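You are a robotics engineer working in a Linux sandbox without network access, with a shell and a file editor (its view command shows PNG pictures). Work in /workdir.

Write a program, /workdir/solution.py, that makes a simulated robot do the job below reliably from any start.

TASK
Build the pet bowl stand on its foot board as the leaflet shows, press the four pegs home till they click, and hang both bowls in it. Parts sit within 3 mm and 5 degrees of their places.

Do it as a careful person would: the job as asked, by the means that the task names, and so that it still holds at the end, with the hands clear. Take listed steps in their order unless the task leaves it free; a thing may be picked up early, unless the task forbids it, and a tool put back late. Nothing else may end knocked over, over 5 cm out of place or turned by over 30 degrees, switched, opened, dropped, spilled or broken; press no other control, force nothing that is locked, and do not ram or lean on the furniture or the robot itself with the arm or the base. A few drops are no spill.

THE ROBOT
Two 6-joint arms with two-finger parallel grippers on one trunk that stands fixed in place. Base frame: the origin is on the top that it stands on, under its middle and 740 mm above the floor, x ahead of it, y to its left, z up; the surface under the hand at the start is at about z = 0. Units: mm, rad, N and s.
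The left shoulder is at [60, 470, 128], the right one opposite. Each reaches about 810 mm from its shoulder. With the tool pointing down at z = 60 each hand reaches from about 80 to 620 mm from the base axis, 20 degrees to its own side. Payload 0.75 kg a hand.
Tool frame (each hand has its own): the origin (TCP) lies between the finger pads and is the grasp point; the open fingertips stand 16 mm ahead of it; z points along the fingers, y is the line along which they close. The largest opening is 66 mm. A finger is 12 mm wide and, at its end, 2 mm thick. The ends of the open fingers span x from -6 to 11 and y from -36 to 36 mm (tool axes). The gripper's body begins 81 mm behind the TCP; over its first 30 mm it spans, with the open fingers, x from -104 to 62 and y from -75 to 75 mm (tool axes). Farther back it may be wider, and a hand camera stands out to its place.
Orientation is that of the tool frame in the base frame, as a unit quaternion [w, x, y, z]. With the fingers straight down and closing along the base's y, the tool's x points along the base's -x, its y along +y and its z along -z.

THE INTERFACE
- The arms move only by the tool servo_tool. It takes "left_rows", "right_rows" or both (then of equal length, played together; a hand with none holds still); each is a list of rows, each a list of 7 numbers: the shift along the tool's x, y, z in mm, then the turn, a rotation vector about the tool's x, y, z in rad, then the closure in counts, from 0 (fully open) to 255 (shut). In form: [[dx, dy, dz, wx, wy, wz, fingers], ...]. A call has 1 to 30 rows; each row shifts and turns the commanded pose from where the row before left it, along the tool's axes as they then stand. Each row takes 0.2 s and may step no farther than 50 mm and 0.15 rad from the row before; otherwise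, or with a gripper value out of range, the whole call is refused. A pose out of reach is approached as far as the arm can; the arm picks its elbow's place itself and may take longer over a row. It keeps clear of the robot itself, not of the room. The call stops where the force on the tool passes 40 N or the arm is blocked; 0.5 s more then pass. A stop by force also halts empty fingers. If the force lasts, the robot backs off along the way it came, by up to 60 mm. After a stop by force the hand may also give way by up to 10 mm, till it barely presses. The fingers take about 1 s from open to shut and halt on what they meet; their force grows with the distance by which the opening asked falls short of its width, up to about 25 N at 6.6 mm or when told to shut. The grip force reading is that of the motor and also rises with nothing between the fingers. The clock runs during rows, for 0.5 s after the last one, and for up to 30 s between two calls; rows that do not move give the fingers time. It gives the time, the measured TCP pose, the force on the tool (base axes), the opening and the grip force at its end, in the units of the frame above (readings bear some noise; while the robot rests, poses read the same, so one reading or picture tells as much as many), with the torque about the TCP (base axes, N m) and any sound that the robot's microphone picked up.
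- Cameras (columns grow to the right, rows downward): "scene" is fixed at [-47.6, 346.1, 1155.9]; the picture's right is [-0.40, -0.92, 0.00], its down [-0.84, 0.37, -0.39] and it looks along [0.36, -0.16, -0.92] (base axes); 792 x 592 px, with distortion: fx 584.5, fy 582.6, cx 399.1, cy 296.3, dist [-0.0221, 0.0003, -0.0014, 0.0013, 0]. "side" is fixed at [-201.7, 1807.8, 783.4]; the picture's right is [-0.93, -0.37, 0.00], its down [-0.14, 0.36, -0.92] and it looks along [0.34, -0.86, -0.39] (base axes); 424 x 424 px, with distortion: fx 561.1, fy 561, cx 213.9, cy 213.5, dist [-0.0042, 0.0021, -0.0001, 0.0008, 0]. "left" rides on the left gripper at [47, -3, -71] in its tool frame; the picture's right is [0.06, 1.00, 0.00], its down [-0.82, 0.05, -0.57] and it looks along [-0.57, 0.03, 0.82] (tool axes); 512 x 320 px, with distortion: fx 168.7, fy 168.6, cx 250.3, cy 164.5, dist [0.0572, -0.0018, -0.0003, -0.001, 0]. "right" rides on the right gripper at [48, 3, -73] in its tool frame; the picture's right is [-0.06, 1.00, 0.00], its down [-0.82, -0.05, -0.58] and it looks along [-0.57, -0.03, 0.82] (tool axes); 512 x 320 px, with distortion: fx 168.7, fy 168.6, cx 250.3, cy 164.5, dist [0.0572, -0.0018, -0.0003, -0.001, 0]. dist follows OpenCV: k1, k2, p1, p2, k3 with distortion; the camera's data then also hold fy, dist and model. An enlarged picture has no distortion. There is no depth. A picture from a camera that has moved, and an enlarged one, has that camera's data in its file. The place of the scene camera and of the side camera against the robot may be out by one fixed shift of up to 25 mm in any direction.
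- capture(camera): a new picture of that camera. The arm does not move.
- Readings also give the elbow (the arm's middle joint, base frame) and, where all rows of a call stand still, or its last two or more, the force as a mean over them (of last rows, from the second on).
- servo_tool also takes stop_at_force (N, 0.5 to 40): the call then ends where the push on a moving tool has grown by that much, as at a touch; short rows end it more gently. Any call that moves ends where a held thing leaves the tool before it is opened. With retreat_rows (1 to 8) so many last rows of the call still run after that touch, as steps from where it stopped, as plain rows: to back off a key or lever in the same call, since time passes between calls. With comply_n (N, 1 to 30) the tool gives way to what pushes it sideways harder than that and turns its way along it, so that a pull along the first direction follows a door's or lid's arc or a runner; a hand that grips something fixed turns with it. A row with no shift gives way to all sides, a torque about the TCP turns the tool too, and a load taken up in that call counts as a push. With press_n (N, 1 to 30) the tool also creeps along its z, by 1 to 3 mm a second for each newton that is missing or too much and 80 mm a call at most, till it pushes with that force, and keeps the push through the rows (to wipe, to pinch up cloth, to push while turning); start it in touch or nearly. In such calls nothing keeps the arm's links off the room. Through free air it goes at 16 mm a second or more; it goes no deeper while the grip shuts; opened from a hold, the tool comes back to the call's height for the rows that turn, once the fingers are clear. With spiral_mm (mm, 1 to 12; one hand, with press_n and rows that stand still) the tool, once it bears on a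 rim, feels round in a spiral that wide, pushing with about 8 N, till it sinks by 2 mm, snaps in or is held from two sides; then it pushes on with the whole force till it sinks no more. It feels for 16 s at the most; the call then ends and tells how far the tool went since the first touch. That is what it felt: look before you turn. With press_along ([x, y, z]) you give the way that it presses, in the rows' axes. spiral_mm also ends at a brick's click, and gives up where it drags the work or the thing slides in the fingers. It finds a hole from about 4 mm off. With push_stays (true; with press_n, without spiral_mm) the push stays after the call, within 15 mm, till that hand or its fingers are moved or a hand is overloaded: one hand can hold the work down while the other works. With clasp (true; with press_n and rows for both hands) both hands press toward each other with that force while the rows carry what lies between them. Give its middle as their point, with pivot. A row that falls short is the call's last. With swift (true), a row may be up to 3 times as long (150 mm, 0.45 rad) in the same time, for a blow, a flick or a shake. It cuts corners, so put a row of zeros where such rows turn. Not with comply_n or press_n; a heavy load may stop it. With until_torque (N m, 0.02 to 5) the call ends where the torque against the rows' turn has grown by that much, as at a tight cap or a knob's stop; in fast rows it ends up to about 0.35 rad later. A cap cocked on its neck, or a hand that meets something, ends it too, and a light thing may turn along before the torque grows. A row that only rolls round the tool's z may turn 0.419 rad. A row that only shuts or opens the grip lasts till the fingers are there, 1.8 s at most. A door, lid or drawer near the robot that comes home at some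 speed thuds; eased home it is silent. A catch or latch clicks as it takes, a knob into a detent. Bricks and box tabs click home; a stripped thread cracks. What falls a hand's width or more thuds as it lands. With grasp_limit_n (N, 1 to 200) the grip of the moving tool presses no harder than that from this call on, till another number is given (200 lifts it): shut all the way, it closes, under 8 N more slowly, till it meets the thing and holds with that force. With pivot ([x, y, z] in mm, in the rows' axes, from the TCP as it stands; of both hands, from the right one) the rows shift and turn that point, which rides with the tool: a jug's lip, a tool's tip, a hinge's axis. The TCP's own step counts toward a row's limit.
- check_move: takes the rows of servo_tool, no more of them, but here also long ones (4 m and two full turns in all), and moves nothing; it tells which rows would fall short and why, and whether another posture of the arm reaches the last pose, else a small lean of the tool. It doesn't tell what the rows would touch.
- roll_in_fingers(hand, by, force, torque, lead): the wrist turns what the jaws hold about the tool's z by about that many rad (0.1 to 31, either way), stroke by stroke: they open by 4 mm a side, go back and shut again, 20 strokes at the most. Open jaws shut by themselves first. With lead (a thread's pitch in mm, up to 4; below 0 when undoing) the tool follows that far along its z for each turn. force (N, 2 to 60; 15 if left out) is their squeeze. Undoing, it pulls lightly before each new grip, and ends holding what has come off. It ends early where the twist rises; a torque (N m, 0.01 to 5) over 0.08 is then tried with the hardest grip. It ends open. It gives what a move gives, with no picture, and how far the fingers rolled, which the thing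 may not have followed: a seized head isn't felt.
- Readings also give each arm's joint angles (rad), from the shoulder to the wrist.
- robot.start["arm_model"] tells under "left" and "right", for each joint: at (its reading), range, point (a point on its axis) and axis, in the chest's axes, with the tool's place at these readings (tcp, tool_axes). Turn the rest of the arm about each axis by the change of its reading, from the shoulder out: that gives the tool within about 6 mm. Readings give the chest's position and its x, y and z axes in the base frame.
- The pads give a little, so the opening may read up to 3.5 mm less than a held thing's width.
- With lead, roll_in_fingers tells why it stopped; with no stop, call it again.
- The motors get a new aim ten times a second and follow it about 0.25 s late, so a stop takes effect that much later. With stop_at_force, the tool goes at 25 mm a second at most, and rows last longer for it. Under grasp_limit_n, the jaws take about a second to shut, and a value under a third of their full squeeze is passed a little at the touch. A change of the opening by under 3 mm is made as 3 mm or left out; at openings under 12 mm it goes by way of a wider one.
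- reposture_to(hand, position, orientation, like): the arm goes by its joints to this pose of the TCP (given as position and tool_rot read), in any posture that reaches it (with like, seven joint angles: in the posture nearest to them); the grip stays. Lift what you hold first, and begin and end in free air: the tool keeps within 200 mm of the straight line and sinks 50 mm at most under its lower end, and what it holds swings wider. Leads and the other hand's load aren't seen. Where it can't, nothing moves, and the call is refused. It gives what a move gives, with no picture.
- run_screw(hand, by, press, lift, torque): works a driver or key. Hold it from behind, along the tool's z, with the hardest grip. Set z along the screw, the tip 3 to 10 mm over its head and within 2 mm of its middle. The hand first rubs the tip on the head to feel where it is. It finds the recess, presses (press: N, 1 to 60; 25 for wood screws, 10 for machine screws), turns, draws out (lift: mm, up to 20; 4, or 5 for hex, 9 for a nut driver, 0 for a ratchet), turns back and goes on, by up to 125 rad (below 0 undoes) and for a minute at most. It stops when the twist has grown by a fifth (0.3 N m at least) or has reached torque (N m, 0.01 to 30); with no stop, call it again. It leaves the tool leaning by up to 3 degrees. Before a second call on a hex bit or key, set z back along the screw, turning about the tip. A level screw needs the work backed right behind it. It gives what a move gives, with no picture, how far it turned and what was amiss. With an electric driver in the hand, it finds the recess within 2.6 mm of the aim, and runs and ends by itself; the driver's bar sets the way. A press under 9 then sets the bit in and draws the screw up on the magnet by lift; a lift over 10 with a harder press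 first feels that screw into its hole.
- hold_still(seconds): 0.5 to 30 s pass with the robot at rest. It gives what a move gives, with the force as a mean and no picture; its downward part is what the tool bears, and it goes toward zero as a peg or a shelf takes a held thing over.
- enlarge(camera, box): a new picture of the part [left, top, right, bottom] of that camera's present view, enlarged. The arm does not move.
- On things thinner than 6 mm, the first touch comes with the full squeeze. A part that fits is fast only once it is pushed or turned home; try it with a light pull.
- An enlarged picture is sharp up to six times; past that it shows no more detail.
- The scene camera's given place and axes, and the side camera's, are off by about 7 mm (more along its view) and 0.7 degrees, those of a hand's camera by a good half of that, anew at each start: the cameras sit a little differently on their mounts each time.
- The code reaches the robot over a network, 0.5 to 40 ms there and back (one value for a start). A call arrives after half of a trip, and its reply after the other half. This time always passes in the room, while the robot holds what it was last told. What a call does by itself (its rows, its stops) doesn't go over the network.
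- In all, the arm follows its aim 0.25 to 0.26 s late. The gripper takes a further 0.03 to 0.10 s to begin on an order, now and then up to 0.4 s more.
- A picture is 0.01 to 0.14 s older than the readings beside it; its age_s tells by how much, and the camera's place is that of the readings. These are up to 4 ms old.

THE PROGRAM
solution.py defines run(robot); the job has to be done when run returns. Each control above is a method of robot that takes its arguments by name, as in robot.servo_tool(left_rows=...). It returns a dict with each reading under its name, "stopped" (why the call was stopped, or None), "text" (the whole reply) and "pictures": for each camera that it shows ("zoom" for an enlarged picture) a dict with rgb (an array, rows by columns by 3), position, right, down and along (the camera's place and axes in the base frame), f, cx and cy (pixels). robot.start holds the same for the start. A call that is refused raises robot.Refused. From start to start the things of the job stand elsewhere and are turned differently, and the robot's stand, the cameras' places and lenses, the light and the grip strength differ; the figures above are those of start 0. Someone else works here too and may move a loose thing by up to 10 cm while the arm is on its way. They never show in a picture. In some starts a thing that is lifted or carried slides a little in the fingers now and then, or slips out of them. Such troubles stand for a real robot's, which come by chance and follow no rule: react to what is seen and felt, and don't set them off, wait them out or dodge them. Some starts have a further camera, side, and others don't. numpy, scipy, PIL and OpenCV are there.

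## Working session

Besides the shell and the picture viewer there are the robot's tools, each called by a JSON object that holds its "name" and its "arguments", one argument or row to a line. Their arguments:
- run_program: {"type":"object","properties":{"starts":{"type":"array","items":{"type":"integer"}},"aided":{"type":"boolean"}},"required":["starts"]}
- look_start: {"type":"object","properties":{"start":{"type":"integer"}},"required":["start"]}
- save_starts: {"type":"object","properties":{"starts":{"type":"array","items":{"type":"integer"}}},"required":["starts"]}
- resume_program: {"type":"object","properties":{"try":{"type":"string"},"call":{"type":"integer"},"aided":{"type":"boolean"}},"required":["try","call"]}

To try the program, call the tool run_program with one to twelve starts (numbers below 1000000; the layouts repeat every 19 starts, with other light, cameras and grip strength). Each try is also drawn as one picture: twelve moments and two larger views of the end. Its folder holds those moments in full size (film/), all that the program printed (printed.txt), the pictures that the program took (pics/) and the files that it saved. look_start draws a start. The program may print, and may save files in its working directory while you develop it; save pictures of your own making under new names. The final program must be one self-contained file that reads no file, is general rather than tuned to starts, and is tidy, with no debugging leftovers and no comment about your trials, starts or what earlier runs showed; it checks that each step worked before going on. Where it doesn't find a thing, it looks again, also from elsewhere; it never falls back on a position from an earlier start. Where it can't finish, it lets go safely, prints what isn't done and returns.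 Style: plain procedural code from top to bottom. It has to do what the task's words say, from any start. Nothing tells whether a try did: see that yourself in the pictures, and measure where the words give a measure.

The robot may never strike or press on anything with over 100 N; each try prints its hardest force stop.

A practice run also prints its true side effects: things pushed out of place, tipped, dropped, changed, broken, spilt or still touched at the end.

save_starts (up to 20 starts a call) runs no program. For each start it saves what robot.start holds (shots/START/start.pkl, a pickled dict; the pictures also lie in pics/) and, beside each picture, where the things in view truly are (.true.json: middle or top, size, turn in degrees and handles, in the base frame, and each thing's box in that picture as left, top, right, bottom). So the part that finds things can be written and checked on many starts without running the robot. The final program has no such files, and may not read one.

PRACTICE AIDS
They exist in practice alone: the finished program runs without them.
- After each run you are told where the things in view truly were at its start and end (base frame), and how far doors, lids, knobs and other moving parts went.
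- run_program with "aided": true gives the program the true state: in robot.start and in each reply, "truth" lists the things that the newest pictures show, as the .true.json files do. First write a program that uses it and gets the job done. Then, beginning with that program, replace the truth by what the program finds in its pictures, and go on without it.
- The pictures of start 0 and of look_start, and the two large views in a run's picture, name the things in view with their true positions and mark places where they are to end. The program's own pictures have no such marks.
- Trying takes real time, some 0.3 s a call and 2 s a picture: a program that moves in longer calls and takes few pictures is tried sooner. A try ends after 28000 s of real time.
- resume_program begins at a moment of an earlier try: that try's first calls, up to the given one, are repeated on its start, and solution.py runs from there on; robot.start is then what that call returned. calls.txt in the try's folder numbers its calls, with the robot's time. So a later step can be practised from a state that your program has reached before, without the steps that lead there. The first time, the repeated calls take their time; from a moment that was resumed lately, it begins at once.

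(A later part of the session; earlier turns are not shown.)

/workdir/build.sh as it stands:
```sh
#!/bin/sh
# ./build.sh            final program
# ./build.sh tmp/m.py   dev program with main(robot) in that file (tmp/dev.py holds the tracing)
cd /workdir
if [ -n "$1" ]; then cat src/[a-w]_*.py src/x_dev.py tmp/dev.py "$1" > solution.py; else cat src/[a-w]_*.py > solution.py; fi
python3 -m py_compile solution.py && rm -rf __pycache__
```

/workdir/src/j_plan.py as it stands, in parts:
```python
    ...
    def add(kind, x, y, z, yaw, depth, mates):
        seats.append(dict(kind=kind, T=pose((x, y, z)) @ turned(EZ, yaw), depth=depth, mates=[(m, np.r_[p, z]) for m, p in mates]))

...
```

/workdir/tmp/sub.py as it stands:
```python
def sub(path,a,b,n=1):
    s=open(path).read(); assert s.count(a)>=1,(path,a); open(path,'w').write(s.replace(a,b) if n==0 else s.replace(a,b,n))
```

View /workdir/runs/045_start292/film.png

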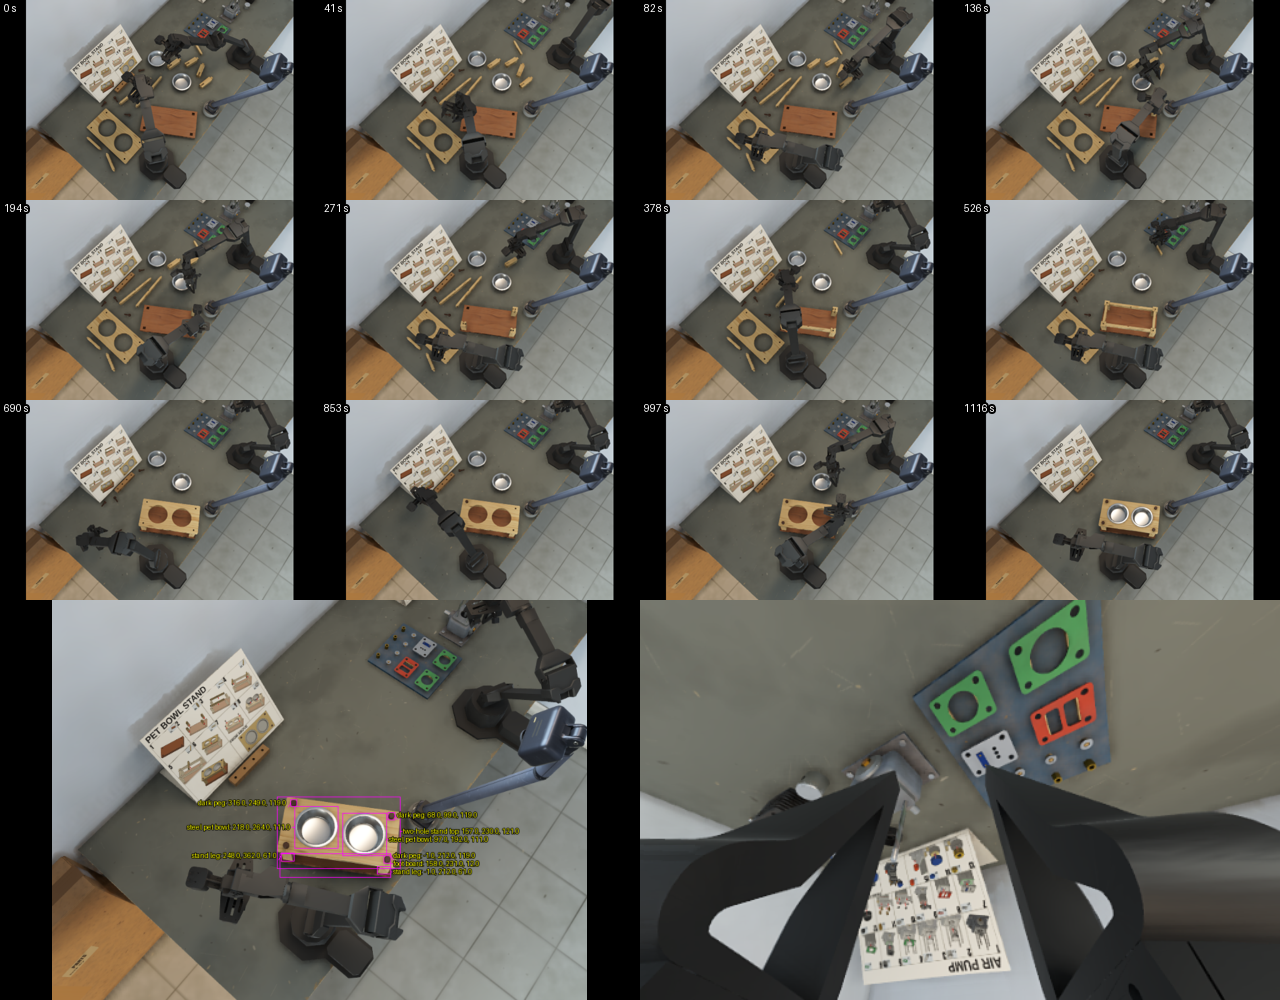

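```bash
cd /workdir && sed -n 1,92p src/j_plan.py; cat tmp/m.py; grep -n -A14 'def truth_now' tmp/dev.py
```

```text
# ---------------------------------------------------------------- where the parts belong, and how they can be held

def seat_table():
    """The seats in the leaflet's order: pose on the board, depth of the fit, and the points of earlier seats that take the part."""
    seats = []

    def add(kind, x, y, z, yaw, depth, mates):
        seats.append(dict(kind=kind, T=pose((x, y, z)) @ turned(EZ, yaw), depth=depth, mates=[(m, np.r_[p, z]) for m, p in mates]))

    add('board', 0, 0, 0, 0, 0, [])
    for (x, y), yaw in zip(CORNERS, (0, 270, 90, 180)):
        add('leg', x, y, 48.7, yaw, 16.8, [(0, (x - 20, y)), (0, (x + 20, y))])
    for y, yaw, legs in ((-66, 0, (1, 3)), (66, 180, (2, 4))):
        add('long rail', 0, y, 88.2, yaw, 28, zip(legs, [(-134, y), (134, y)]))
    for x, legs in ((-145, (1, 2)), (145, (3, 4))):
        add('end rail', x, 0, 88.2, 90, 28, zip(legs, [(x, -55), (x, 55)]))
    add('cross rail', 0, 0, 92.2, 90, 20, [(5, (0, -61)), (6, (0, 61))])
    add('top', 0, 0, 109.2, 0, 0, enumerate(CORNERS, 1))
    for x, y in CORNERS:
        add('peg', x, y, 107.2, 0, 30, [(10, (x - 20, y)), (10, (x + 20, y))])
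    for x, y in BOWL_HOLES:
        add('bowl', x, y, 98.2, 0, 38, [(10, (x - 20, y)), (10, (x + 20, y))])
    return seats


SEATS = seat_table()
PINCH, FINGERTIP = np.array([4.3, 0, 10]), np.array([4.3, 0, 16.3])
SPINS = [rot(EZ * k * np.pi / 12) for k in range(24)]
ALIKE = {'end rail': HALF_TURNS, 'cross rail': HALF_TURNS, 'top': HALF_TURNS, 'peg': SPINS, 'bowl': SPINS}
BARS = ('leg', 'long rail', 'end rail', 'cross rail')
LET_GO_ABOVE = {'peg': 10, 'bowl': 26.5}
LEEWAY = {'leg': 2.5, 'long rail': (9, 4), 'end rail': (9, 4), 'cross rail': (9, 4), 'top': 10, 'peg': 3, 'bowl': 8}
CENTRED = {'top': 1.0, 'bowl': 1.8}
PUSHES = {'leg': (8, 16), 'long rail': (5, 10), 'end rail': (5, 10), 'cross rail': (5, 10), 'peg': (10, 17, 24, 31), 'bowl': (4,)}


def seat_pose(index, foot=None):
    """Where a part has to go, given where the parts that take it (or just the one under a foot) really are."""
    seat, board = SEATS[index], locate('board')
    if any(m not in state['seated'] for m, _ in seat['mates']):
        return board @ seat['T']
    meant = np.array([p for _, p in seat['mates']])
    found = np.array([apply(inv(board) @ locate(state['seated'][m]) @ inv(SEATS[m]['T']), p) for m, p in seat['mates']])
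    a, b = meant - meant.mean(0), found - found.mean(0)
    yaw = np.arctan2(np.cross(a, b)[:, 2].sum(), (a * b).sum())
    used = slice(None) if foot is None or 'rail' not in seat['kind'] else [np.linalg.norm(meant - apply(seat['T'], foot), axis=1).argmin()]
    return board @ pose(found[used].mean(0), rot(EZ * yaw)) @ pose(-meant[used].mean(0)) @ seat['T']


def pinches(point, inward, across, width, pitches, cost=0.0):
    """Tool poses in a part's frame that pinch a point from one side, at some pitches and either way round."""
    return [dict(T=facing(point, inward, way * across) @ turned(EY, pitch) @ pose(-PINCH), width=width, cost=cost, roll=0.45)
            for way in (1, -1) for pitch in pitches]


def end_on(eye):
    """Tells if from this point, in a peg's frame, its head hides how its shaft points."""
    return unit(eye - 19 * EZ)[2] > 0.9


def grasp_list(kind):
    """The ways to hold a kind of part. A bowl hangs level only if the outer fingertip reaches its wall under the rim."""
    fan, grasps = (0, -20, 20, -35, 35), []
    if kind == 'leg':
        for across in (EX, EY):
            grasps += pinches((0, 0, 20), -EZ, across, 30, (0, -20, 20, -35, 35, -50, 50))
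            for way in (1, -1):
                grasps += pinches((0, 0, -17), way * np.cross(across, EZ), across, 30, fan)
    elif 'rail' in kind:
        height = SHAPES[kind]['half'][2]
        for x, cost in ((-18, 0), (18, 0), (-60, 0.5), (60, 0.5)) if kind == 'long rail' else ((0, 0), (-28, 0.4), (28, 0.4)):
            for way in (1, -1) if kind == 'long rail' else (1,):
                grasps += pinches((x, 0, way * (14 - height) / 2), -way * EZ, EY, 14, fan, cost)
                grasps += pinches((x, way * 3, 0), -way * EY, EZ, 2 * height, fan, cost)
    elif kind == 'top':
        grasps = pinches((0, 0, 2.5), -EZ, EX, 27.5, (0, -12, 12, -24, 24, -34, 34))
    elif kind == 'peg':
        for pitch in (0, 20, 42, 60, 80, 100, 120):
            grasps += [dict(g, T=g['T'] @ pose(-2.4 * EZ), cost=0.25 * end_on(apply(g['T'], HAND_CAMERA['centre'])))
                       for g in pinches((0, 0, 14.5), -EZ, EY, 18, (pitch, -pitch) if pitch else (0,)) if g['T'][1, 1] > 0]
    elif kind == 'bowl':
        lean = rot(EY * np.radians(31))
        grasps = [dict(g, roll=0.75) for g in pinches((50.7, 0, 6.1), -lean @ EZ, lean @ EX, 9, (0, -14, 14, -26, 26))]
    hull = walls_of(HULLS[kind])
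    return [g for g in grasps if clearance(hand_bodies(g['T'], 66)[8:], hull) > 6]


GRASPS = {kind: grasp_list(kind) for kind in SHAPES}


def main(robot):
    if robot.start['t'] < 1: return job(robot)
    resume(robot, '038'); state['mishaps'].clear(); DEV['cap'] = 2
    DEV['until'] = {'leg': 'long rail', 'top': 'bowl', 'peg': 'bowl', 'cross rail': 'top'}.get(kind_due())
    build(); withdraw(RESTING)
56:def truth_now(tag=''):
57-    """aided only: the stand's parts in the board's true frame"""
58-    r=state['robot'].capture(camera='scene'); T=r.get('truth')
59-    if not T: return
60-    T=T['things'] if isinstance(T,dict) else T
61-    b=[t for t in T if t['name']=='foot board']
62-    if not b: return
63-    c=np.array(b[0]['centre']); yaw=np.radians(b[0]['yaw']); B=locate('board')
64-    if np.cos(yaw)*B[0,0]+np.sin(yaw)*B[1,0]<0: yaw+=np.pi
65-    R=rot(EZ*yaw); out=[]
66-    for t in T:
67-        p=R.T@(np.array(t['centre'])-c)
68-        if abs(p[0])<175 and abs(p[1])<90 and t is not b[0]: out.append('%s %s t%s z%s'%(t['name'][:9],p.round(1).tolist(),t.get('tilt'),t.get('foot_top_z')))
69-    log('TRUTH',tag,*['\n      '+o for o in out]); return out
```

```bash
cd /workdir && cat src/g_belief.py
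```

```text
# ---------------------------------------------------------------- where everything is: one Kalman filter over a tree of frames

state = {}
things = {}
arms = {}
WOBBLE, JITTER = doubt(0.7, 0.2), doubt(0.1, 0.03)


def hang(name, parent, T, cov, **more):
    """Enters a frame afresh, with its pose relative to its parent (None is the room)."""
    if name not in things:
        n = len(state['cov'])
        state['cov'] = np.pad(state['cov'], (0, 6))
        things[name] = dict(at=slice(n, n + 6), gain=np.eye(6))
    things[name].update(parent=parent, T=T, **more)
    at = things[name]['at']
    state['cov'][at], state['cov'][:, at] = 0, 0
    state['cov'][at, at] = cov


def loosen(name, cov):
    at = things[name]['at']
    state['cov'][at, at] += cov


def locate(name):
    return np.eye(4) if name is None else locate(things[name]['parent']) @ things[name]['T']


def sensitivity(name):
    """How the filter's errors move a frame, in its own axes."""
    if name is None:
        return np.zeros((6, len(state['cov'])))
    thing = things[name]
    J = adjoint(inv(thing['T'])) @ sensitivity(thing['parent'])
    J[:, thing['at']] += thing['gain']
    return J


def relative(name, frame):
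    """The pose of one frame in another, its sensitivity and its covariance."""
    T = inv(locate(frame)) @ locate(name)
    H = sensitivity(name) - adjoint(inv(T)) @ sensitivity(frame)
    return T, H, H @ state['cov'] @ H.T


def rehang(name, parent, cov):
    """Lets a frame ride with another parent from now on, keeping what is known of it."""
    T, H, _ = relative(name, parent)
    P, at = state['cov'], things[name]['at']
    P[at] = H @ P
    P[:, at] = P @ H.T
    things[name].update(parent=parent, T=T)
    loosen(name, cov)


def correct(H, info, pull):
    """The filter's update for a measurement given by its information matrix and vector."""
    P = state['cov']
    K = P @ H.T @ np.linalg.inv(np.eye(6) + info @ H @ P @ H.T)
    P = P - K @ info @ H @ P
    state['cov'], change = (P + P.T) / 2, K @ pull
    for thing in things.values():
        thing['T'] = thing['T'] @ twist(thing['gain'] @ change[thing['at']])
    for hand, arm in arms.items():
        arm['offsets'] = arm['offsets'] + change[things[hand + ' arm']['at']]


def snapshot():
    return state['cov'].copy(), {name: thing['T'] for name, thing in things.items()}, {hand: arm['offsets'] for hand, arm in arms.items()}


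def go_back(cov, poses, offsets):
    """Puts the filter back to a snapshot."""
    state['cov'] = cov.copy()
    for name, T in poses.items():
        things[name]['T'] = T
    for hand in SIDE:
        arms[hand]['offsets'] = offsets[hand]


def expect(name, frame, T, cov):
    """Tells the filter about where a frame must be in another."""
    now, H, _ = relative(name, frame)
    info = np.linalg.inv(cov)
    correct(H, info, info @ untwist(inv(now) @ T))


def note_joints(hand, q):
    """Takes in a joint reading. What the arm's model misses changes as the arm travels."""
    arm, node, tool = arms[hand], things[hand + ' arm'], things[hand]
    T = fk(hand, q + arm['offsets'])
    far, angle = gap(T, node['T'])
    keep = np.exp(-far / 400 - angle / 80)
    arm['q'], node['T'] = q, T
    node['gain'] = np.kron(np.eye(2), T[:3, :3].T) @ jacobian(hand, q + arm['offsets'])
    tool['T'] = twist(keep * untwist(tool['T']))
    state['cov'][tool['at']] *= keep
    state['cov'][:, tool['at']] *= keep
    loosen(hand, (1 - keep ** 2) * WOBBLE + min(1.0, far + 3 * angle) * JITTER)


def parts(*kinds):
    return [name for name, thing in things.items() if 'kind' in thing and (not kinds or thing['kind'] in kinds)]


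def kind_of(name):
    return things[name]['kind']


def held(hand):
    return next((name for name in parts() if things[name]['parent'] == hand), None)


def joints(hand):
    return arms[hand]['q'] + arms[hand]['offsets']


def part_bodies(name, T=None):
    T = locate(name) if T is None else T
    return [(s, T @ U) for s, U in HULLS[kind_of(name)]]


def arm_bodies(hand, q=None, width=None, load=None):
    """The solids of an arm and of its load, given as (part, pose in the tool's frame)."""
    base = things[hand + ' base']['T']
    upper, fore, _, tool = (base @ T for T in link_frames(hand, joints(hand) if q is None else q))
    tool = tool @ things[hand]['T']
    bodies = [(UPPER_ARM, upper), (FOREARM, fore)] + hand_bodies(tool, arms[hand]['width'] if width is None else width)
    return (part_bodies(load[0], tool @ load[1]) if load else []) + bodies


def fixtures():
    """The leaflet's solid. It is kept in the frame of the camera that saw it, so that it follows what is learnt of that camera."""
    return [(s, locate('scene camera') @ T) for s, T in state['fixtures']]


def room_bodies(skip=()):
    """Everything but the arms and the parts named."""
    fixed = [(s, things[hand + ' base']['T'] @ pose(SHOULDER[hand]) @ U) for hand in SIDE for s, U in PEDESTAL]
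    loose = [body for name in parts() if name not in skip and not things[name]['lost'] for body in part_bodies(name)]
    return [(s, np.eye(4)) for s in [BENCH_TOP, NEXT_BENCH] + MAST] + fixed + fixtures() + loose


# ---------------------------------------------------------------- looking

def take_picture(camera, points=None, most=6.0, least=1.0):
    """A picture, enlarged so far that it just shows the points."""
    robot, lens, frame = state['robot'], state['lens'][camera], camera + ' camera'
    size, zoom = np.array(lens['rgb'].shape[1::-1]), 1.0
    if points is not None:
        uv = project(dict(lens, T=locate(frame)), points).clip(0, size)
        zoom = np.clip((size / (np.ptp(uv, axis=0) + 6)).min(), least, most)
    if zoom > 1.15:
        corner = ((uv.min(0) + uv.max(0) - size / zoom) / 2).clip(0, size - size / zoom)
        picture = robot.enlarge(camera=camera, box=[int(v) for v in np.r_[corner, corner + size / zoom]])['pictures']['zoom']
    else:
        picture = robot.capture(camera=camera)['pictures'][camera]
    return dict(as_view(picture), T=locate(frame), frame=frame, grey=lens['grey'])


def screens(view, name):
    """The walls that may stand between a picture's camera and a part."""
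    walls = [walls_of(room_bodies([name])[1:], -0.3)]
    for hand in SIDE:
        own, bodies = view['frame'] == hand + ' camera', arm_bodies(hand)
        margin = 0.7 if own else 0.7 + 2 * np.sqrt(np.diag(relative(hand, view['frame'])[2])[:3].max())
        walls.append(walls_of(bodies[:-1] if own else bodies, min(margin, 6)))
    walls, reach = np.concatenate(walls), np.linalg.norm(SHAPES[kind_of(name)]['half']) + 25
    h = heights(walls, [view['T'][:3, 3], locate(name)[:3, 3]])
    return walls[~((h[..., 0] > 0) & (h[..., 1] > reach)).any(1) & (h[..., 0].max(1) > 0)]


def observe(view, name, shape=None, least=0.6):
    """Matches a part's edges in a picture and corrects the filter: True or False, None if it hardly shows.

    A picture tells little of a peg's distance, or of how far along a rail the hand that took the picture holds it."""
    view['T'], T = locate(view['frame']), locate(name)
    shape, walls = (shape, None) if shape else (SHAPES[kind_of(name)], screens(view, name))
    alike = [other for other in parts() if other != name and not things[other]['lost'] and SHAPES[kind_of(other)]['material'] == shape['material']]
    holes = [(hole, locate(top)) for top in parts('top') for hole in PEG_HOLES if shape['material'] == 'peg']
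    view['backdrop'] = walls_of(holes + [body for other in alike for body in part_bodies(other)])
    P, N, outline, _, _, scale, _ = edges_in_view(view, shape, T, walls)
    if outline.sum() < 12 or scale[outline].sum() < 25:
        return None
    _, H, cov = relative(name, view['frame'])
    prior = 2 * cov + doubt(0.4, 0.2)
    U, post, share = fit_shape(view, shape, T, prior, walls, np.sqrt(np.mean(unsureness(P, N, prior) ** 2)))
    if share < least or surprise(T, U, prior) > 30:
        return False
    info = np.linalg.inv(post) - np.linalg.inv(prior)
    extent, eye = np.square(shape['half']), apply(inv(T), view['T'][:3, 3])
    endwise = 'rail' in name and view['frame'] == f"{things[name]['parent']} camera"
    depth = np.r_[4 * EX if endwise else eye * shape.get('scale', 0), 0, 0, 0]
    soften = np.linalg.inv(np.eye(6) + info @ (doubt(0.15, np.degrees(0.3 / np.sqrt(extent.sum() - extent))) + np.outer(depth, depth)))
    correct(H, soften @ info, soften @ np.linalg.solve(post, untwist(inv(T) @ U)))
    return True


def recheck(view, name, slack, shape=None, least=0.6):
    """Observes a part; if it is not where it was thought to be, searches for it within a slack."""
    seen = observe(view, name, shape, least)
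    if seen is False:
        before = snapshot()
        loosen(name, slack)
        seen = observe(view, name, shape, least + 0.1)
        if not seen:
            go_back(*before)
    return seen


def nearby(camera, count=4):
    """The parts that look largest from a camera."""
    view = dict(state['lens'][camera], T=locate(camera + ' camera'))
    seen = {name: apply(inv(view['T']), locate(name)[:3, 3]) for name in parts() if not things[name]['lost']}
    size = {name: max(SHAPES[kind_of(name)]['half']) / np.linalg.norm(p) for name, p in seen.items()
            if p[2] > 30 and in_picture(view, pixels(view, p), -40)}
    return sorted(size, key=size.get, reverse=True)[:count]


def corners_of(name, grow=0.0):
    return apply(locate(name), (np.array(list(np.ndindex(2, 2, 2))) * 2 - 1) * np.add(SHAPES[kind_of(name)]['half'], grow))
```

```bash
cd /workdir && f=$(ls shots/*/pics/*scene*.true.json shots/*/*scene*.true.json 2>/dev/null | head -1); echo $f; python3 -c "
import json,sys
d=json.load(open('$f')); d=d['things'] if isinstance(d,dict) else d
print(len(d)); print(d[0]); print(d[-1])"; cat src/x_dev.py | sed -n 1,80p; sed -n 1,56p tmp/dev.py | cut -c1-200; sed -n 70,120p tmp/dev.py | cut -c1-200
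```

```text
shots/0/pics/000_scene.true.json
16
{'name': 'foot board', 'centre': [242.0, 259.0, 12.0], 'size': [340.0, 170.0, 24.0], 'yaw': 8.0, 'tilt': 0, 'foot_top_z': [0.0, 24.0], 'box': [294, 310, 452, 472]}
{'name': 'dark peg', 'centre': [489.0, 5.0, 7.0], 'size': [18.0, 18.0, 42.0], 'yaw': -50.0, 'tilt': 80, 'foot_top_z': [-7.0, 21.0], 'box': [422, 232, 442, 241]}


# ================================================================ DEV ONLY
import pickle, time, os, sys, traceback, copy
np.set_printoptions(suppress=True, linewidth=200, precision=1)
DEV = dict(calls=[], n=0, out=None, t0=time.process_time(), w0=time.time())
def log(*a):
    if DEV['out'] is None: DEV['out'] = open('dbg.txt', 'w')
    print('%3d %5.0f' % (DEV['n'], state['reply']['t'] if state else 0), *a, file=DEV['out'], flush=True)
def tw(T):
    x = untwist(T); return np.r_[x[:3], np.degrees(x[3:])]
def sd(C):
    x = np.sqrt(np.abs(np.diag(C))); return np.r_[x[:3], np.degrees(x[3:])]
class Rec:
    def __init__(s, robot): s.r = robot; s.start = robot.start; s.Refused = robot.Refused
    def __getattr__(s, k):
        def f(**kw):
            r = getattr(s.r, k)(**kw); DEV['n'] += 1
            DEV['calls'].append((k, kw, {a: b if a != 'pictures' else {c: {x: y for x, y in p.items() if x != 'rgb'} for c, p in b.items()} for a, b in r.items()}))
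            if 'text' in r and not r.get('pictures'):
                head = [l for l in r['text'].split('\n') if not l.startswith(('t:', 'left', 'right', 'chest', 'stops so', 'truth'))]
                if head and k != "check_move": log('REPLY', k, head)
            if r.get('truth'): DEV['truth'] = r['truth']
            return r
        return f
def overlay(view, shape, T, colour, walls=None):
    k = 2 if view['rgb'].shape[1] <= 512 else 1
    if 'dbg' not in view:
        view['dbg'] = cv2.resize(view['rgb'].clip(0, 255).astype(np.uint8), None, fx=k, fy=k); view['n'] = DEV['n']
    for u in edges_in_view(view, shape, T, walls)[3]:
        x, y = np.round((u + .5) * k - .5).astype(int); view["dbg"][y:y + 2, x:x + 2] = colour
    os.makedirs('dbg', exist_ok=True); cv2.imwrite('dbg/%03d.jpg' % view['n'], view['dbg'][..., ::-1], [cv2.IMWRITE_JPEG_QUALITY, 92, cv2.IMWRITE_JPEG_SAMPLING_FACTOR, cv2.IMWRITE_JPEG_SAMPLING_FACTOR_444])
_observe, _fit = observe, fit_shape
def fit_shape(view, shape, T, cov, walls, *a):
    r = _fit(view, shape, T, cov, walls, *a); DEV['fit'] = (r, walls, shape); return r
def observe(view, name, *a, **k):
    DEV['fit'] = None; X, _, C = relative(name, view['frame']); T = locate(name); V = locate(view['frame'])
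    ok = _observe(view, name, *a, **k)
    if DEV['fit']:
        (U, post, share), walls, shape = DEV['fit']; v = dict(view, T=V)
        if not ok: overlay(v, shape, T, (255, 0, 255), walls)
        overlay(v, shape, U, (0, 0, 255) if ok else (255, 0, 0), walls); view['dbg'], view['n'] = v['dbg'], v['n']
        DEV.setdefault('obs', []).append(dict(n=DEV['n'], name=name, frame=view['frame'], V=V, T=T, C=C, walls=walls, backdrop=view.get('backdrop'), ok=ok, U=U, share=share))
        log('   obs', view['frame'][:5], name, ok, '%.2f' % share, tw(inv(T) @ U), 'prior', sd(C))
    return ok
def checkpoint(tag):
    pickle.dump(({k: v for k, v in state.items() if k != 'robot'}, things, arms, DEV['n']), open('ck_%d.pkl' % DEV['n'], 'wb')); log('CHECKPOINT', tag)
def restore(robot, path):
    s, t, a, DEV['n'] = pickle.load(open(path, 'rb'))
    for d, e in ((state, s), (things, t), (arms, a)): d.clear(); d.update(e)
    state['robot'] = robot; state.setdefault('clicks', 0); [things[n].setdefault('handled', 0) for n in parts()]
    if 'left_position' in robot.start: note_reply(robot.start)
def report():
    for n in parts(): log('  part', n, locate(n)[:3, 3], locate(n)[2, :3], things[n]['parent'], 'LOST' if things[n]['lost'] else '')
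    for h in SIDE: log('  arm', h, np.degrees(arms[h]['offsets']), 'base', tw(inv(pose(SHOULDER[h])) @ things[h + ' base']['T'] @ pose(SHOULDER[h])), 'mount', tw(inv(arms[h]['mount']) @ things[h + ' camera']['T']), 'lag', (arms[h]['lag'] * 1e3).round().astype(int).tolist())
def traced(name):
    f = globals()[name]
    def g(*a, **k):
        t = time.process_time(); r = f(*a, **k)
        short = lambda x: x if isinstance(x, (str, bool, int, type(None))) else round(float(x), 1) if isinstance(x, (float, np.floating)) else bool(x) if isinstance(x, np.bool_) else '.'
        log(name, *[short(x) for x in a], '->', short(r), 'cpu %.1f' % (time.process_time() - t) if time.process_time() - t > .5 else ''); return r
    globals()[name] = g
job = run
def run(robot):
    robot = Rec(robot)
    try:
        main(robot)
    except Enough:
        pass
    except Exception:
        log(traceback.format_exc()); print(traceback.format_exc()[-600:])
    finally:
        pickle.dump(DEV['calls'], open('calls.pkl', 'wb')); pickle.dump(DEV.get('obs', []), open('obs.pkl', 'wb'))
        if state: report(); checkpoint('end')
        print('seated', len(state.get('seated', ())) - 1, 'cpu %.0f wall %.0f' % (time.process_time() - DEV['t0'], time.time() - DEV['w0']))
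for n in ('survey','look_for','calibrate','travel','settle_twin','close_in','take','slide','watch','insert','insert_rail','lay_on','pick','pass_on','put_down','place','grip','make_sure','set_aside','c
def where(hand=None):
    n=DEV.get('name'); i=DEV.get('seat')
    if n is None or i is None: return ''
    return (str(misfit(n,i)[::3 if 'bowl' in n else 1].round(1).tolist()).replace(',',''),tw(inv(seat_pose(i))@locate(n))[3:])+(('F',state['reply'][hand+'_contact_force']) if hand else ())
_settle,_dip,_bear,_feel,_slide,_lu,_lg,_fo,_ins,_press,_plan=settle,dip,bear_down,feel_in,slide,line_up,let_go,feet_out,inspect,press,plan
def settle(hand,T,point,within,*a):
    n=DEV['n']; m0=shortfall(hand,T,point); r=_settle(hand,T,point,within,*a); m=shortfall(hand,T,point)
    log('  settle',r,DEV['n']-n,np.r_[m0[:3],np.degrees(m0[3:])],'->',np.r_[m[:3],np.degrees(m[3:])]); return r
def dip(hand,point,d):
    r=_dip(hand,point,d); log('  dip %.1f'%d,r or '',*where(hand)); return r
def bear_down(hand,T,point,f,*a):
    r=_bear(hand,T,point,f,*a); log('  bear',f,r,'short',shortfall(hand,T,point)[:3],'tilt %.0f'%tilt_of(T),'F',state['reply'][hand+'_contact_force']); return r
def feel_in(hand,*a):
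    t=state['reply']['t']; r=_feel(hand,*a); log('  feel',*a,r,'%.1f s'%(state['reply']['t']-t),*where(hand)); return r
def slide(hand,*a,**k):
    r=_slide(hand,*a,**k)
    if k.get('free') is False and held(hand): log('  slid',r or '',*where(hand))
    return r
def line_up(hand,*a):
    r=_lu(hand,*a); log('  lined',a[-1][0].round(),'tilt %.0f'%tilt_of(locate(hand)),*where()); return r
def let_go(hand,*a):
    log('  letgo',*where(hand)); return _lg(hand,*a)
def feet_out(hand,*a):
    r=_fo(hand,*a); log('  out',r[0].astype(int),int(r[1]),*where()); return r
def inspect(hand,name,index):
    r=_ins(hand,name,index); log('  inspect',r,*where(),'sd',sd(relative(name,'board')[2])); return r
def press(hand,name,index):
    r=_press(hand,name,index); log('  pressed',r); return r
class Enough(Exception): pass
_next=next_step
def next_step():
    checkpoint('plan'); kind=kind_due()
    if sum(state['mishaps'].values())>DEV.get('cap',3) or kind==DEV.get('until'): raise Enough
    t=time.process_time(); step=_next()
    if step is None: log('NO PLAN',kind); print('no plan',kind); return
    log('STEP',*[v for k,v in step.items() if k in ('do','hand','name','seat','chain','opening')],'%.1f'%step['cost'],'cpu %.0f'%(time.process_time()-t)); DEV['seat']=step.get('seat'); DEV['name']=hel
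    return step
def stepper(k,f):
    def g(step):
        r=f(step)
        if k=='place' and not r: log('SEATED')
        if r and r!='lies otherwise': print(step.get('name') or DEV['name'],k,r[:40])
        return r
    return g
STEPS={k:stepper(k,f) for k,f in {'pick':pick,'pass':pass_on,'put down':put_down,'place':place}.items()}
def resume(robot,*runs):
    import glob
    best=[]
    for f in [f for run in runs for f in glob.glob('/workdir/runs/%s*/ck_*.pkl'%run)]:
        r=pickle.load(open(f,'rb'))[0]['reply']; dt=robot.start['t']-r['t']
        if -0.2<dt<60: best.append((0.02*dt+sum(np.abs(np.subtract(r[h+'_position'],robot.start.get(h+'_position',r[h+'_position']))).max() for h in SIDE),f))
    f=min(best)[1]; print('resume',f[14:]); restore(robot,f)
    if 'ground' not in state:
        restore(robot,min(glob.glob(os.path.dirname(f)+'/ck_*.pkl'),key=lambda f:int(f.split('_')[-1][:-4]))); note_ground(); g=state['ground']; restore(robot,f); state['ground']=g
def truth_now(tag=''):
```

```bash
cd /workdir && cat > tmp/ends.py <<'E'
import sys,glob,cv2,numpy as np
run=sys.argv[1]; ims=[]
for d in sorted(glob.glob('runs/%s_start*'%run)):
    f=sorted(glob.glob(d+'/film/*.png'))[-1]; im=cv2.imread(f)
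    hsv=cv2.cvtColor(cv2.GaussianBlur(im,(0,0),1),cv2.COLOR_BGR2HSV)
    m=((hsv[...,0]>12)&(hsv[...,0]<28)&(hsv[...,1]>70)&(hsv[...,2]>120)).astype(np.uint8)
    n,lab,st,c=cv2.connectedComponentsWithStats(m)
    # the top: the blob with two large holes
    best=None
    cs,h=cv2.findContours(m,cv2.RETR_CCOMP,cv2.CHAIN_APPROX_SIMPLE)
    for i,cn in enumerate(cs):
        if h[0][i][3]<0:
            holes=[cv2.contourArea(cs[j]) for j in range(len(cs)) if h[0][j][3]==i]
            s=sum(sorted(holes)[-2:]) if cv2.contourArea(cn)<40000 else 0
            if best is None or s>best[0]: best=s,cv2.boundingRect(cn)
    x,y,w,hh=best[1]; cx,cy=x+w//2,y+hh//2
    cr=cv2.getRectSubPix(im,(240,240),(cx,cy+8)); cr=cv2.resize(cr,(400,400),interpolation=cv2.INTER_CUBIC)
    cv2.putText(cr,d.split('start')[1],(5,22),0,0.7,(0,255,255),2); ims.append(cr)
while len(ims)%4: ims.append(ims[0]*0)
cv2.imwrite('tmp/o.png',np.vstack([np.hstack(ims[i:i+4]) for i in range(0,len(ims),4)]))
E
python3 tmp/ends.py 045; python3 -c "
import cv2,glob; print(cv2.imread(sorted(glob.glob('/workdir/runs/045_start285/film/*'))[-1]).shape)"
```

```text
(400, 640, 3)
```

View /workdir/tmp/o.png

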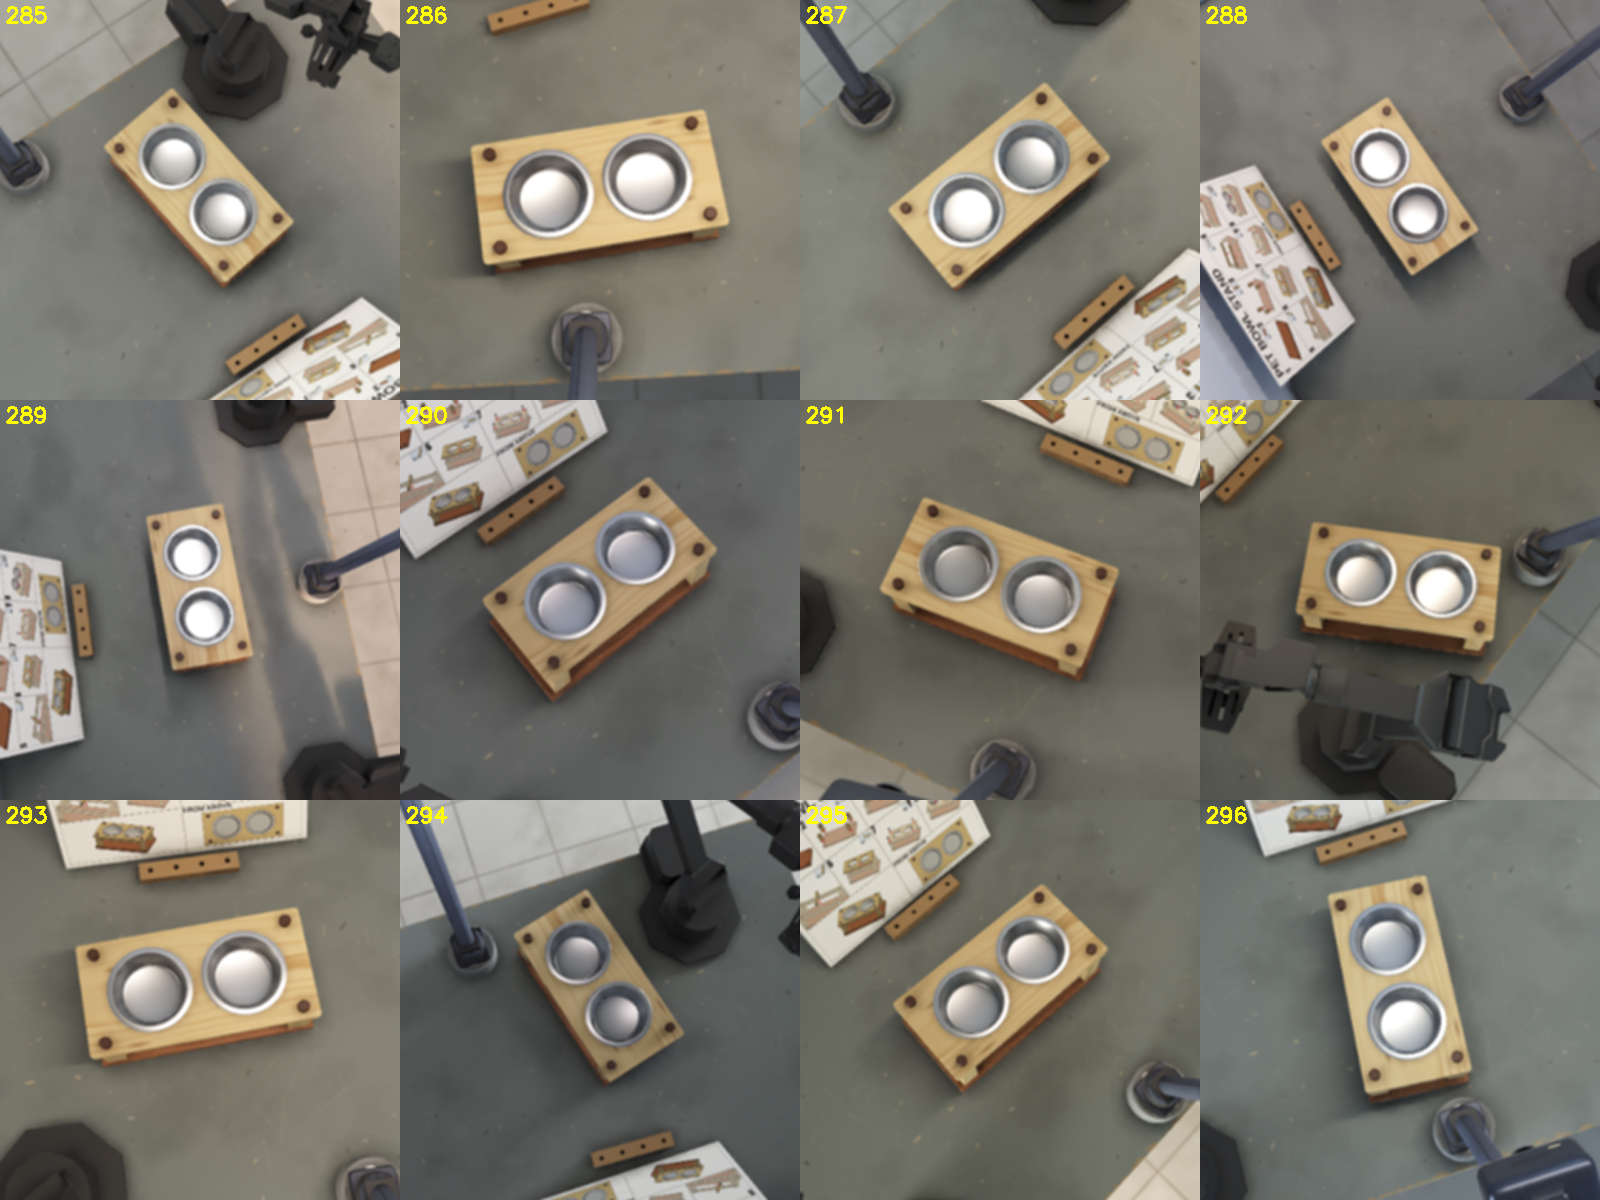

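```bash
cd /workdir && cat > tmp/bel.py <<'E'
import sys,glob,pickle,numpy as np
np.set_printoptions(suppress=True,precision=1,linewidth=200)
for d in sorted(glob.glob('runs/%s_start*'%sys.argv[1])):
    f=max(glob.glob(d+'/ck_*.pkl'),key=lambda f:int(f.split('_')[-1][:-4]))
    s,t,a,n=pickle.load(open(f,'rb'))
    out=[]
    for i in (10,15,16):
        if i in s['seated']:
            T=t[s['seated'][i]]['T']; out.append(T[:3,3]-[(0,0,109.2),(-70,0,98.2),(70,0,98.2)][(10,15,16).index(i)])
    L=open(d+'/dbg.txt').read().split('\n')
    last=[]
    for k,l in enumerate(L):
        if 'make_sure' in l and 'bowl' in l and '-> None' in l:
            p=[x for x in L[:k] if ' inspect ' in x][-1]; last.append(p.split('inspect')[1][:75])
    print(d[-3:],'top',out[0],'centre calls',sum('centre' in l and 'bowl' in l for l in L),'|'.join(last))
E
python3 tmp/bel.py 044
```

```text
266 top [-0.7  0.2  0.8] centre calls 2  True [[0.3 0.4 -0.1] [0.4 0.5 0.0] [0.3 0.5 0.3] [0.3 0.5 0.2]] [-0.1  0.2| True [[0.5 0.1 -0.0] [0.5 0.1 0.3] [0.5 0.1 -1.6] [0.5 0.1 -1.9]] [ 1.1 -0
267 top [-0.7 -0.5  0.5] centre calls 2  True [[-0.1 -0.3 -0.0] [-0.1 -0.3 0.8] [-0.1 -0.3 1.0] [-0.1 -0.3 0.2]] [0| True [[0.9 -0.9 -1.4] [0.9 -1.0 -0.9] [0.9 -1.0 -0.2] [1.0 -1.0 -0.8]] [-0
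268 top [ 1.1  1.  -0.3] centre calls 1  True [[-0.7 -0.4 -0.5] [-0.7 -0.4 -0.9] [-0.7 -0.3 -0.1] [-0.7 -0.4 0.3]] | True [[-0.5 0.3 -0.1] [-0.5 0.3 -0.2] [-0.5 0.4 -0.1] [-0.6 0.3 -0.0]] [-0
269 top [ 1.  -0.4 -0.1] centre calls 2  True [[-0.2 0.6 0.1] [-0.2 0.6 -0.3] [-0.2 0.6 -0.2] [-0.1 0.6 0.2]] [-0.3| True [[-1.6 0.8 -0.5] [-1.7 0.7 -0.3] [-1.6 0.7 0.1] [-1.6 0.7 -0.1]] [-0.
270 top [-0.6 -0.3  1.2] centre calls 2  True [[-0.1 -0.6 -1.5] [-0.1 -0.7 0.4] [-0.0 -0.7 1.0] [-0.0 -0.7 -0.9]] [| True [[-0.3 1.0 0.3] [-0.3 1.0 -0.2] [-0.3 1.0 -0.3] [-0.3 1.0 0.3]] [-0.2
271 top [ 1.   0.1 -0.1] centre calls 2  True [[-1.4 0.3 -0.9] [-1.3 0.4 -1.0] [-1.4 0.4 -0.5] [-1.4 0.4 -0.4]] [-0| True [[0.3 -0.2 0.5] [0.1 -0.4 -0.4] [0.3 -0.5 0.1] [0.4 -0.4 0.9]] [-0.6 
274 top [-1.1  0.1  0.5] centre calls 2  True [[-0.1 0.2 0.3] [-0.1 0.3 0.3] [-0.1 0.3 0.3] [-0.1 0.3 0.3]] [-0.  0| True [[0.3 0.1 0.2] [0.3 0.1 0.2] [0.3 0.2 0.4] [0.2 0.1 0.5]] [-0.1  0.1 
277 top [-0.4 -0.5  0.1] centre calls 3  True [[0.5 0.9 0.5] [0.5 0.9 -0.3] [0.5 0.9 -0.9] [0.5 0.9 -0.1]] [-0.1 -0| True [[-0.3 -0.1 0.1] [-0.3 -0.1 -0.4] [-0.3 -0.1 -0.5] [-0.3 -0.1 0.0]] [
278 top [0.1 0.4 0.8] centre calls 3  True [[0.2 0.8 1.2] [0.2 0.8 1.5] [0.2 0.8 0.6] [0.2 0.8 0.3]] [ 0.6 -0.3 | True [[0.4 0.2 0.1] [0.4 0.2 -0.1] [0.4 0.2 0.1] [0.4 0.2 0.3]] [-0.2 -0. 
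279 top [-1.  -0.5  0.7] centre calls 1  True [[1.2 0.7 -0.5] [1.1 0.7 0.0] [1.2 0.6 0.3] [1.3 0.7 -0.2]] [0.1 0.3 | True [[0.2 0.9 -0.6] [0.2 0.9 0.2] [0.2 0.8 0.7] [0.2 0.9 -0.1]] [0.1 0.6 
282 top [-0.3  0.1  1. ] centre calls 2  True [[-1.1 0.2 0.1] [-1.1 0.2 -0.7] [-1.1 0.2 -0.1] [-1.1 0.2 0.8]] [-0.7| True [[0.5 0.8 -0.2] [0.6 0.9 -0.2] [0.5 0.9 -0.2] [0.5 0.9 -0.2]] [-0. -0
283 top [0.6 0.7 0.9] centre calls 2  True [[0.3 -0.3 -0.1] [0.5 -0.1 -0.2] [0.3 0.0 -0.2] [0.2 -0.1 -0.0]] [-0.| True [[-0.6 0.2 0.0] [-0.6 0.1 -0.4] [-0.6 0.1 -0.4] [-0.6 0.1 0.0]] [-0.2
```

```bash
cd /workdir && grep -n "mates" src/[a-w]_*.py | cut -c1-170; cat > tmp/e.py <<'E'
from sub import sub
sub('src/j_plan.py', "add('bowl', x, y, 98.2, 0, 38, [(10, (x - 20, y)), (10, (x + 20, y))])", "add('bowl', x, y, 98.2, 0, 38, itertools.product((0, 10), [(x - 20, y), (x + 20, y)]))")
sub('src/j_plan.py', "CENTRED = {'top': 1.0, 'bowl': 1.8}", "CENTRED = {'top': 1.0, 'bowl': 1.3}")
sub('src/j_plan.py', '''the points of earlier seats that take the part."""''', '''the points of earlier seats that take the part.

    A bowl has play in its hole, so it is set between the hole's middle and its place over the board."""''')
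E
PYTHONPATH=tmp python3 tmp/e.py; ./build.sh tmp/m.py
```

```text
src/j_plan.py:9:    def add(kind, x, y, z, yaw, depth, mates):
src/j_plan.py:10:        seats.append(dict(kind=kind, T=pose((x, y, z)) @ turned(EZ, yaw), depth=depth, mates=[(m, np.r_[p, z]) for m, p in mates]))
src/j_plan.py:42:    if any(m not in state['seated'] for m, _ in seat['mates']):
src/j_plan.py:44:    meant = np.array([p for _, p in seat['mates']])
src/j_plan.py:45:    found = np.array([apply(inv(board) @ locate(state['seated'][m]) @ inv(SEATS[m]['T']), p) for m, p in seat['mates']])
src/k_skill.py:263:    verdicts, mates = [], [state['seated'][m] for m, _ in SEATS[index]['mates']]
src/k_skill.py:264:    for other in dict.fromkeys(['board'] + mates + [name] + view['others']):
src/k_skill.py:279:    mouth = [apply(locate('board'), p) + EZ * (SEATS[index]['depth'] - SHAPES[kind_of(name)]['half'][2]) for _, p in SEATS[index]['mates']]
src/k_skill.py:316:    for mate in {m for m, _ in SEATS[index]['mates']} - {0}:
```

```bash
cd /workdir && sed -i "s/    if robot.start\['t'\] < 1: return job(robot)/    DEV['cap'] = 15\n    if robot.start['t'] < 1: return job(robot)/; s/resume(robot, '038')/resume(robot, '046')/" tmp/m.py && ./build.sh tmp/m.py && cat tmp/m.py && df -h /workdir | tail -1
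```

```text
def main(robot):
    DEV['cap'] = 15
    if robot.start['t'] < 1: return job(robot)
    resume(robot, '046'); state['mishaps'].clear(); DEV['cap'] = 2
    DEV['until'] = {'leg': 'long rail', 'top': 'bowl', 'peg': 'bowl', 'cross rail': 'top'}.get(kind_due())
    build(); withdraw(RESTING)
/dev/vda        252G   46G   36G  57% /
```

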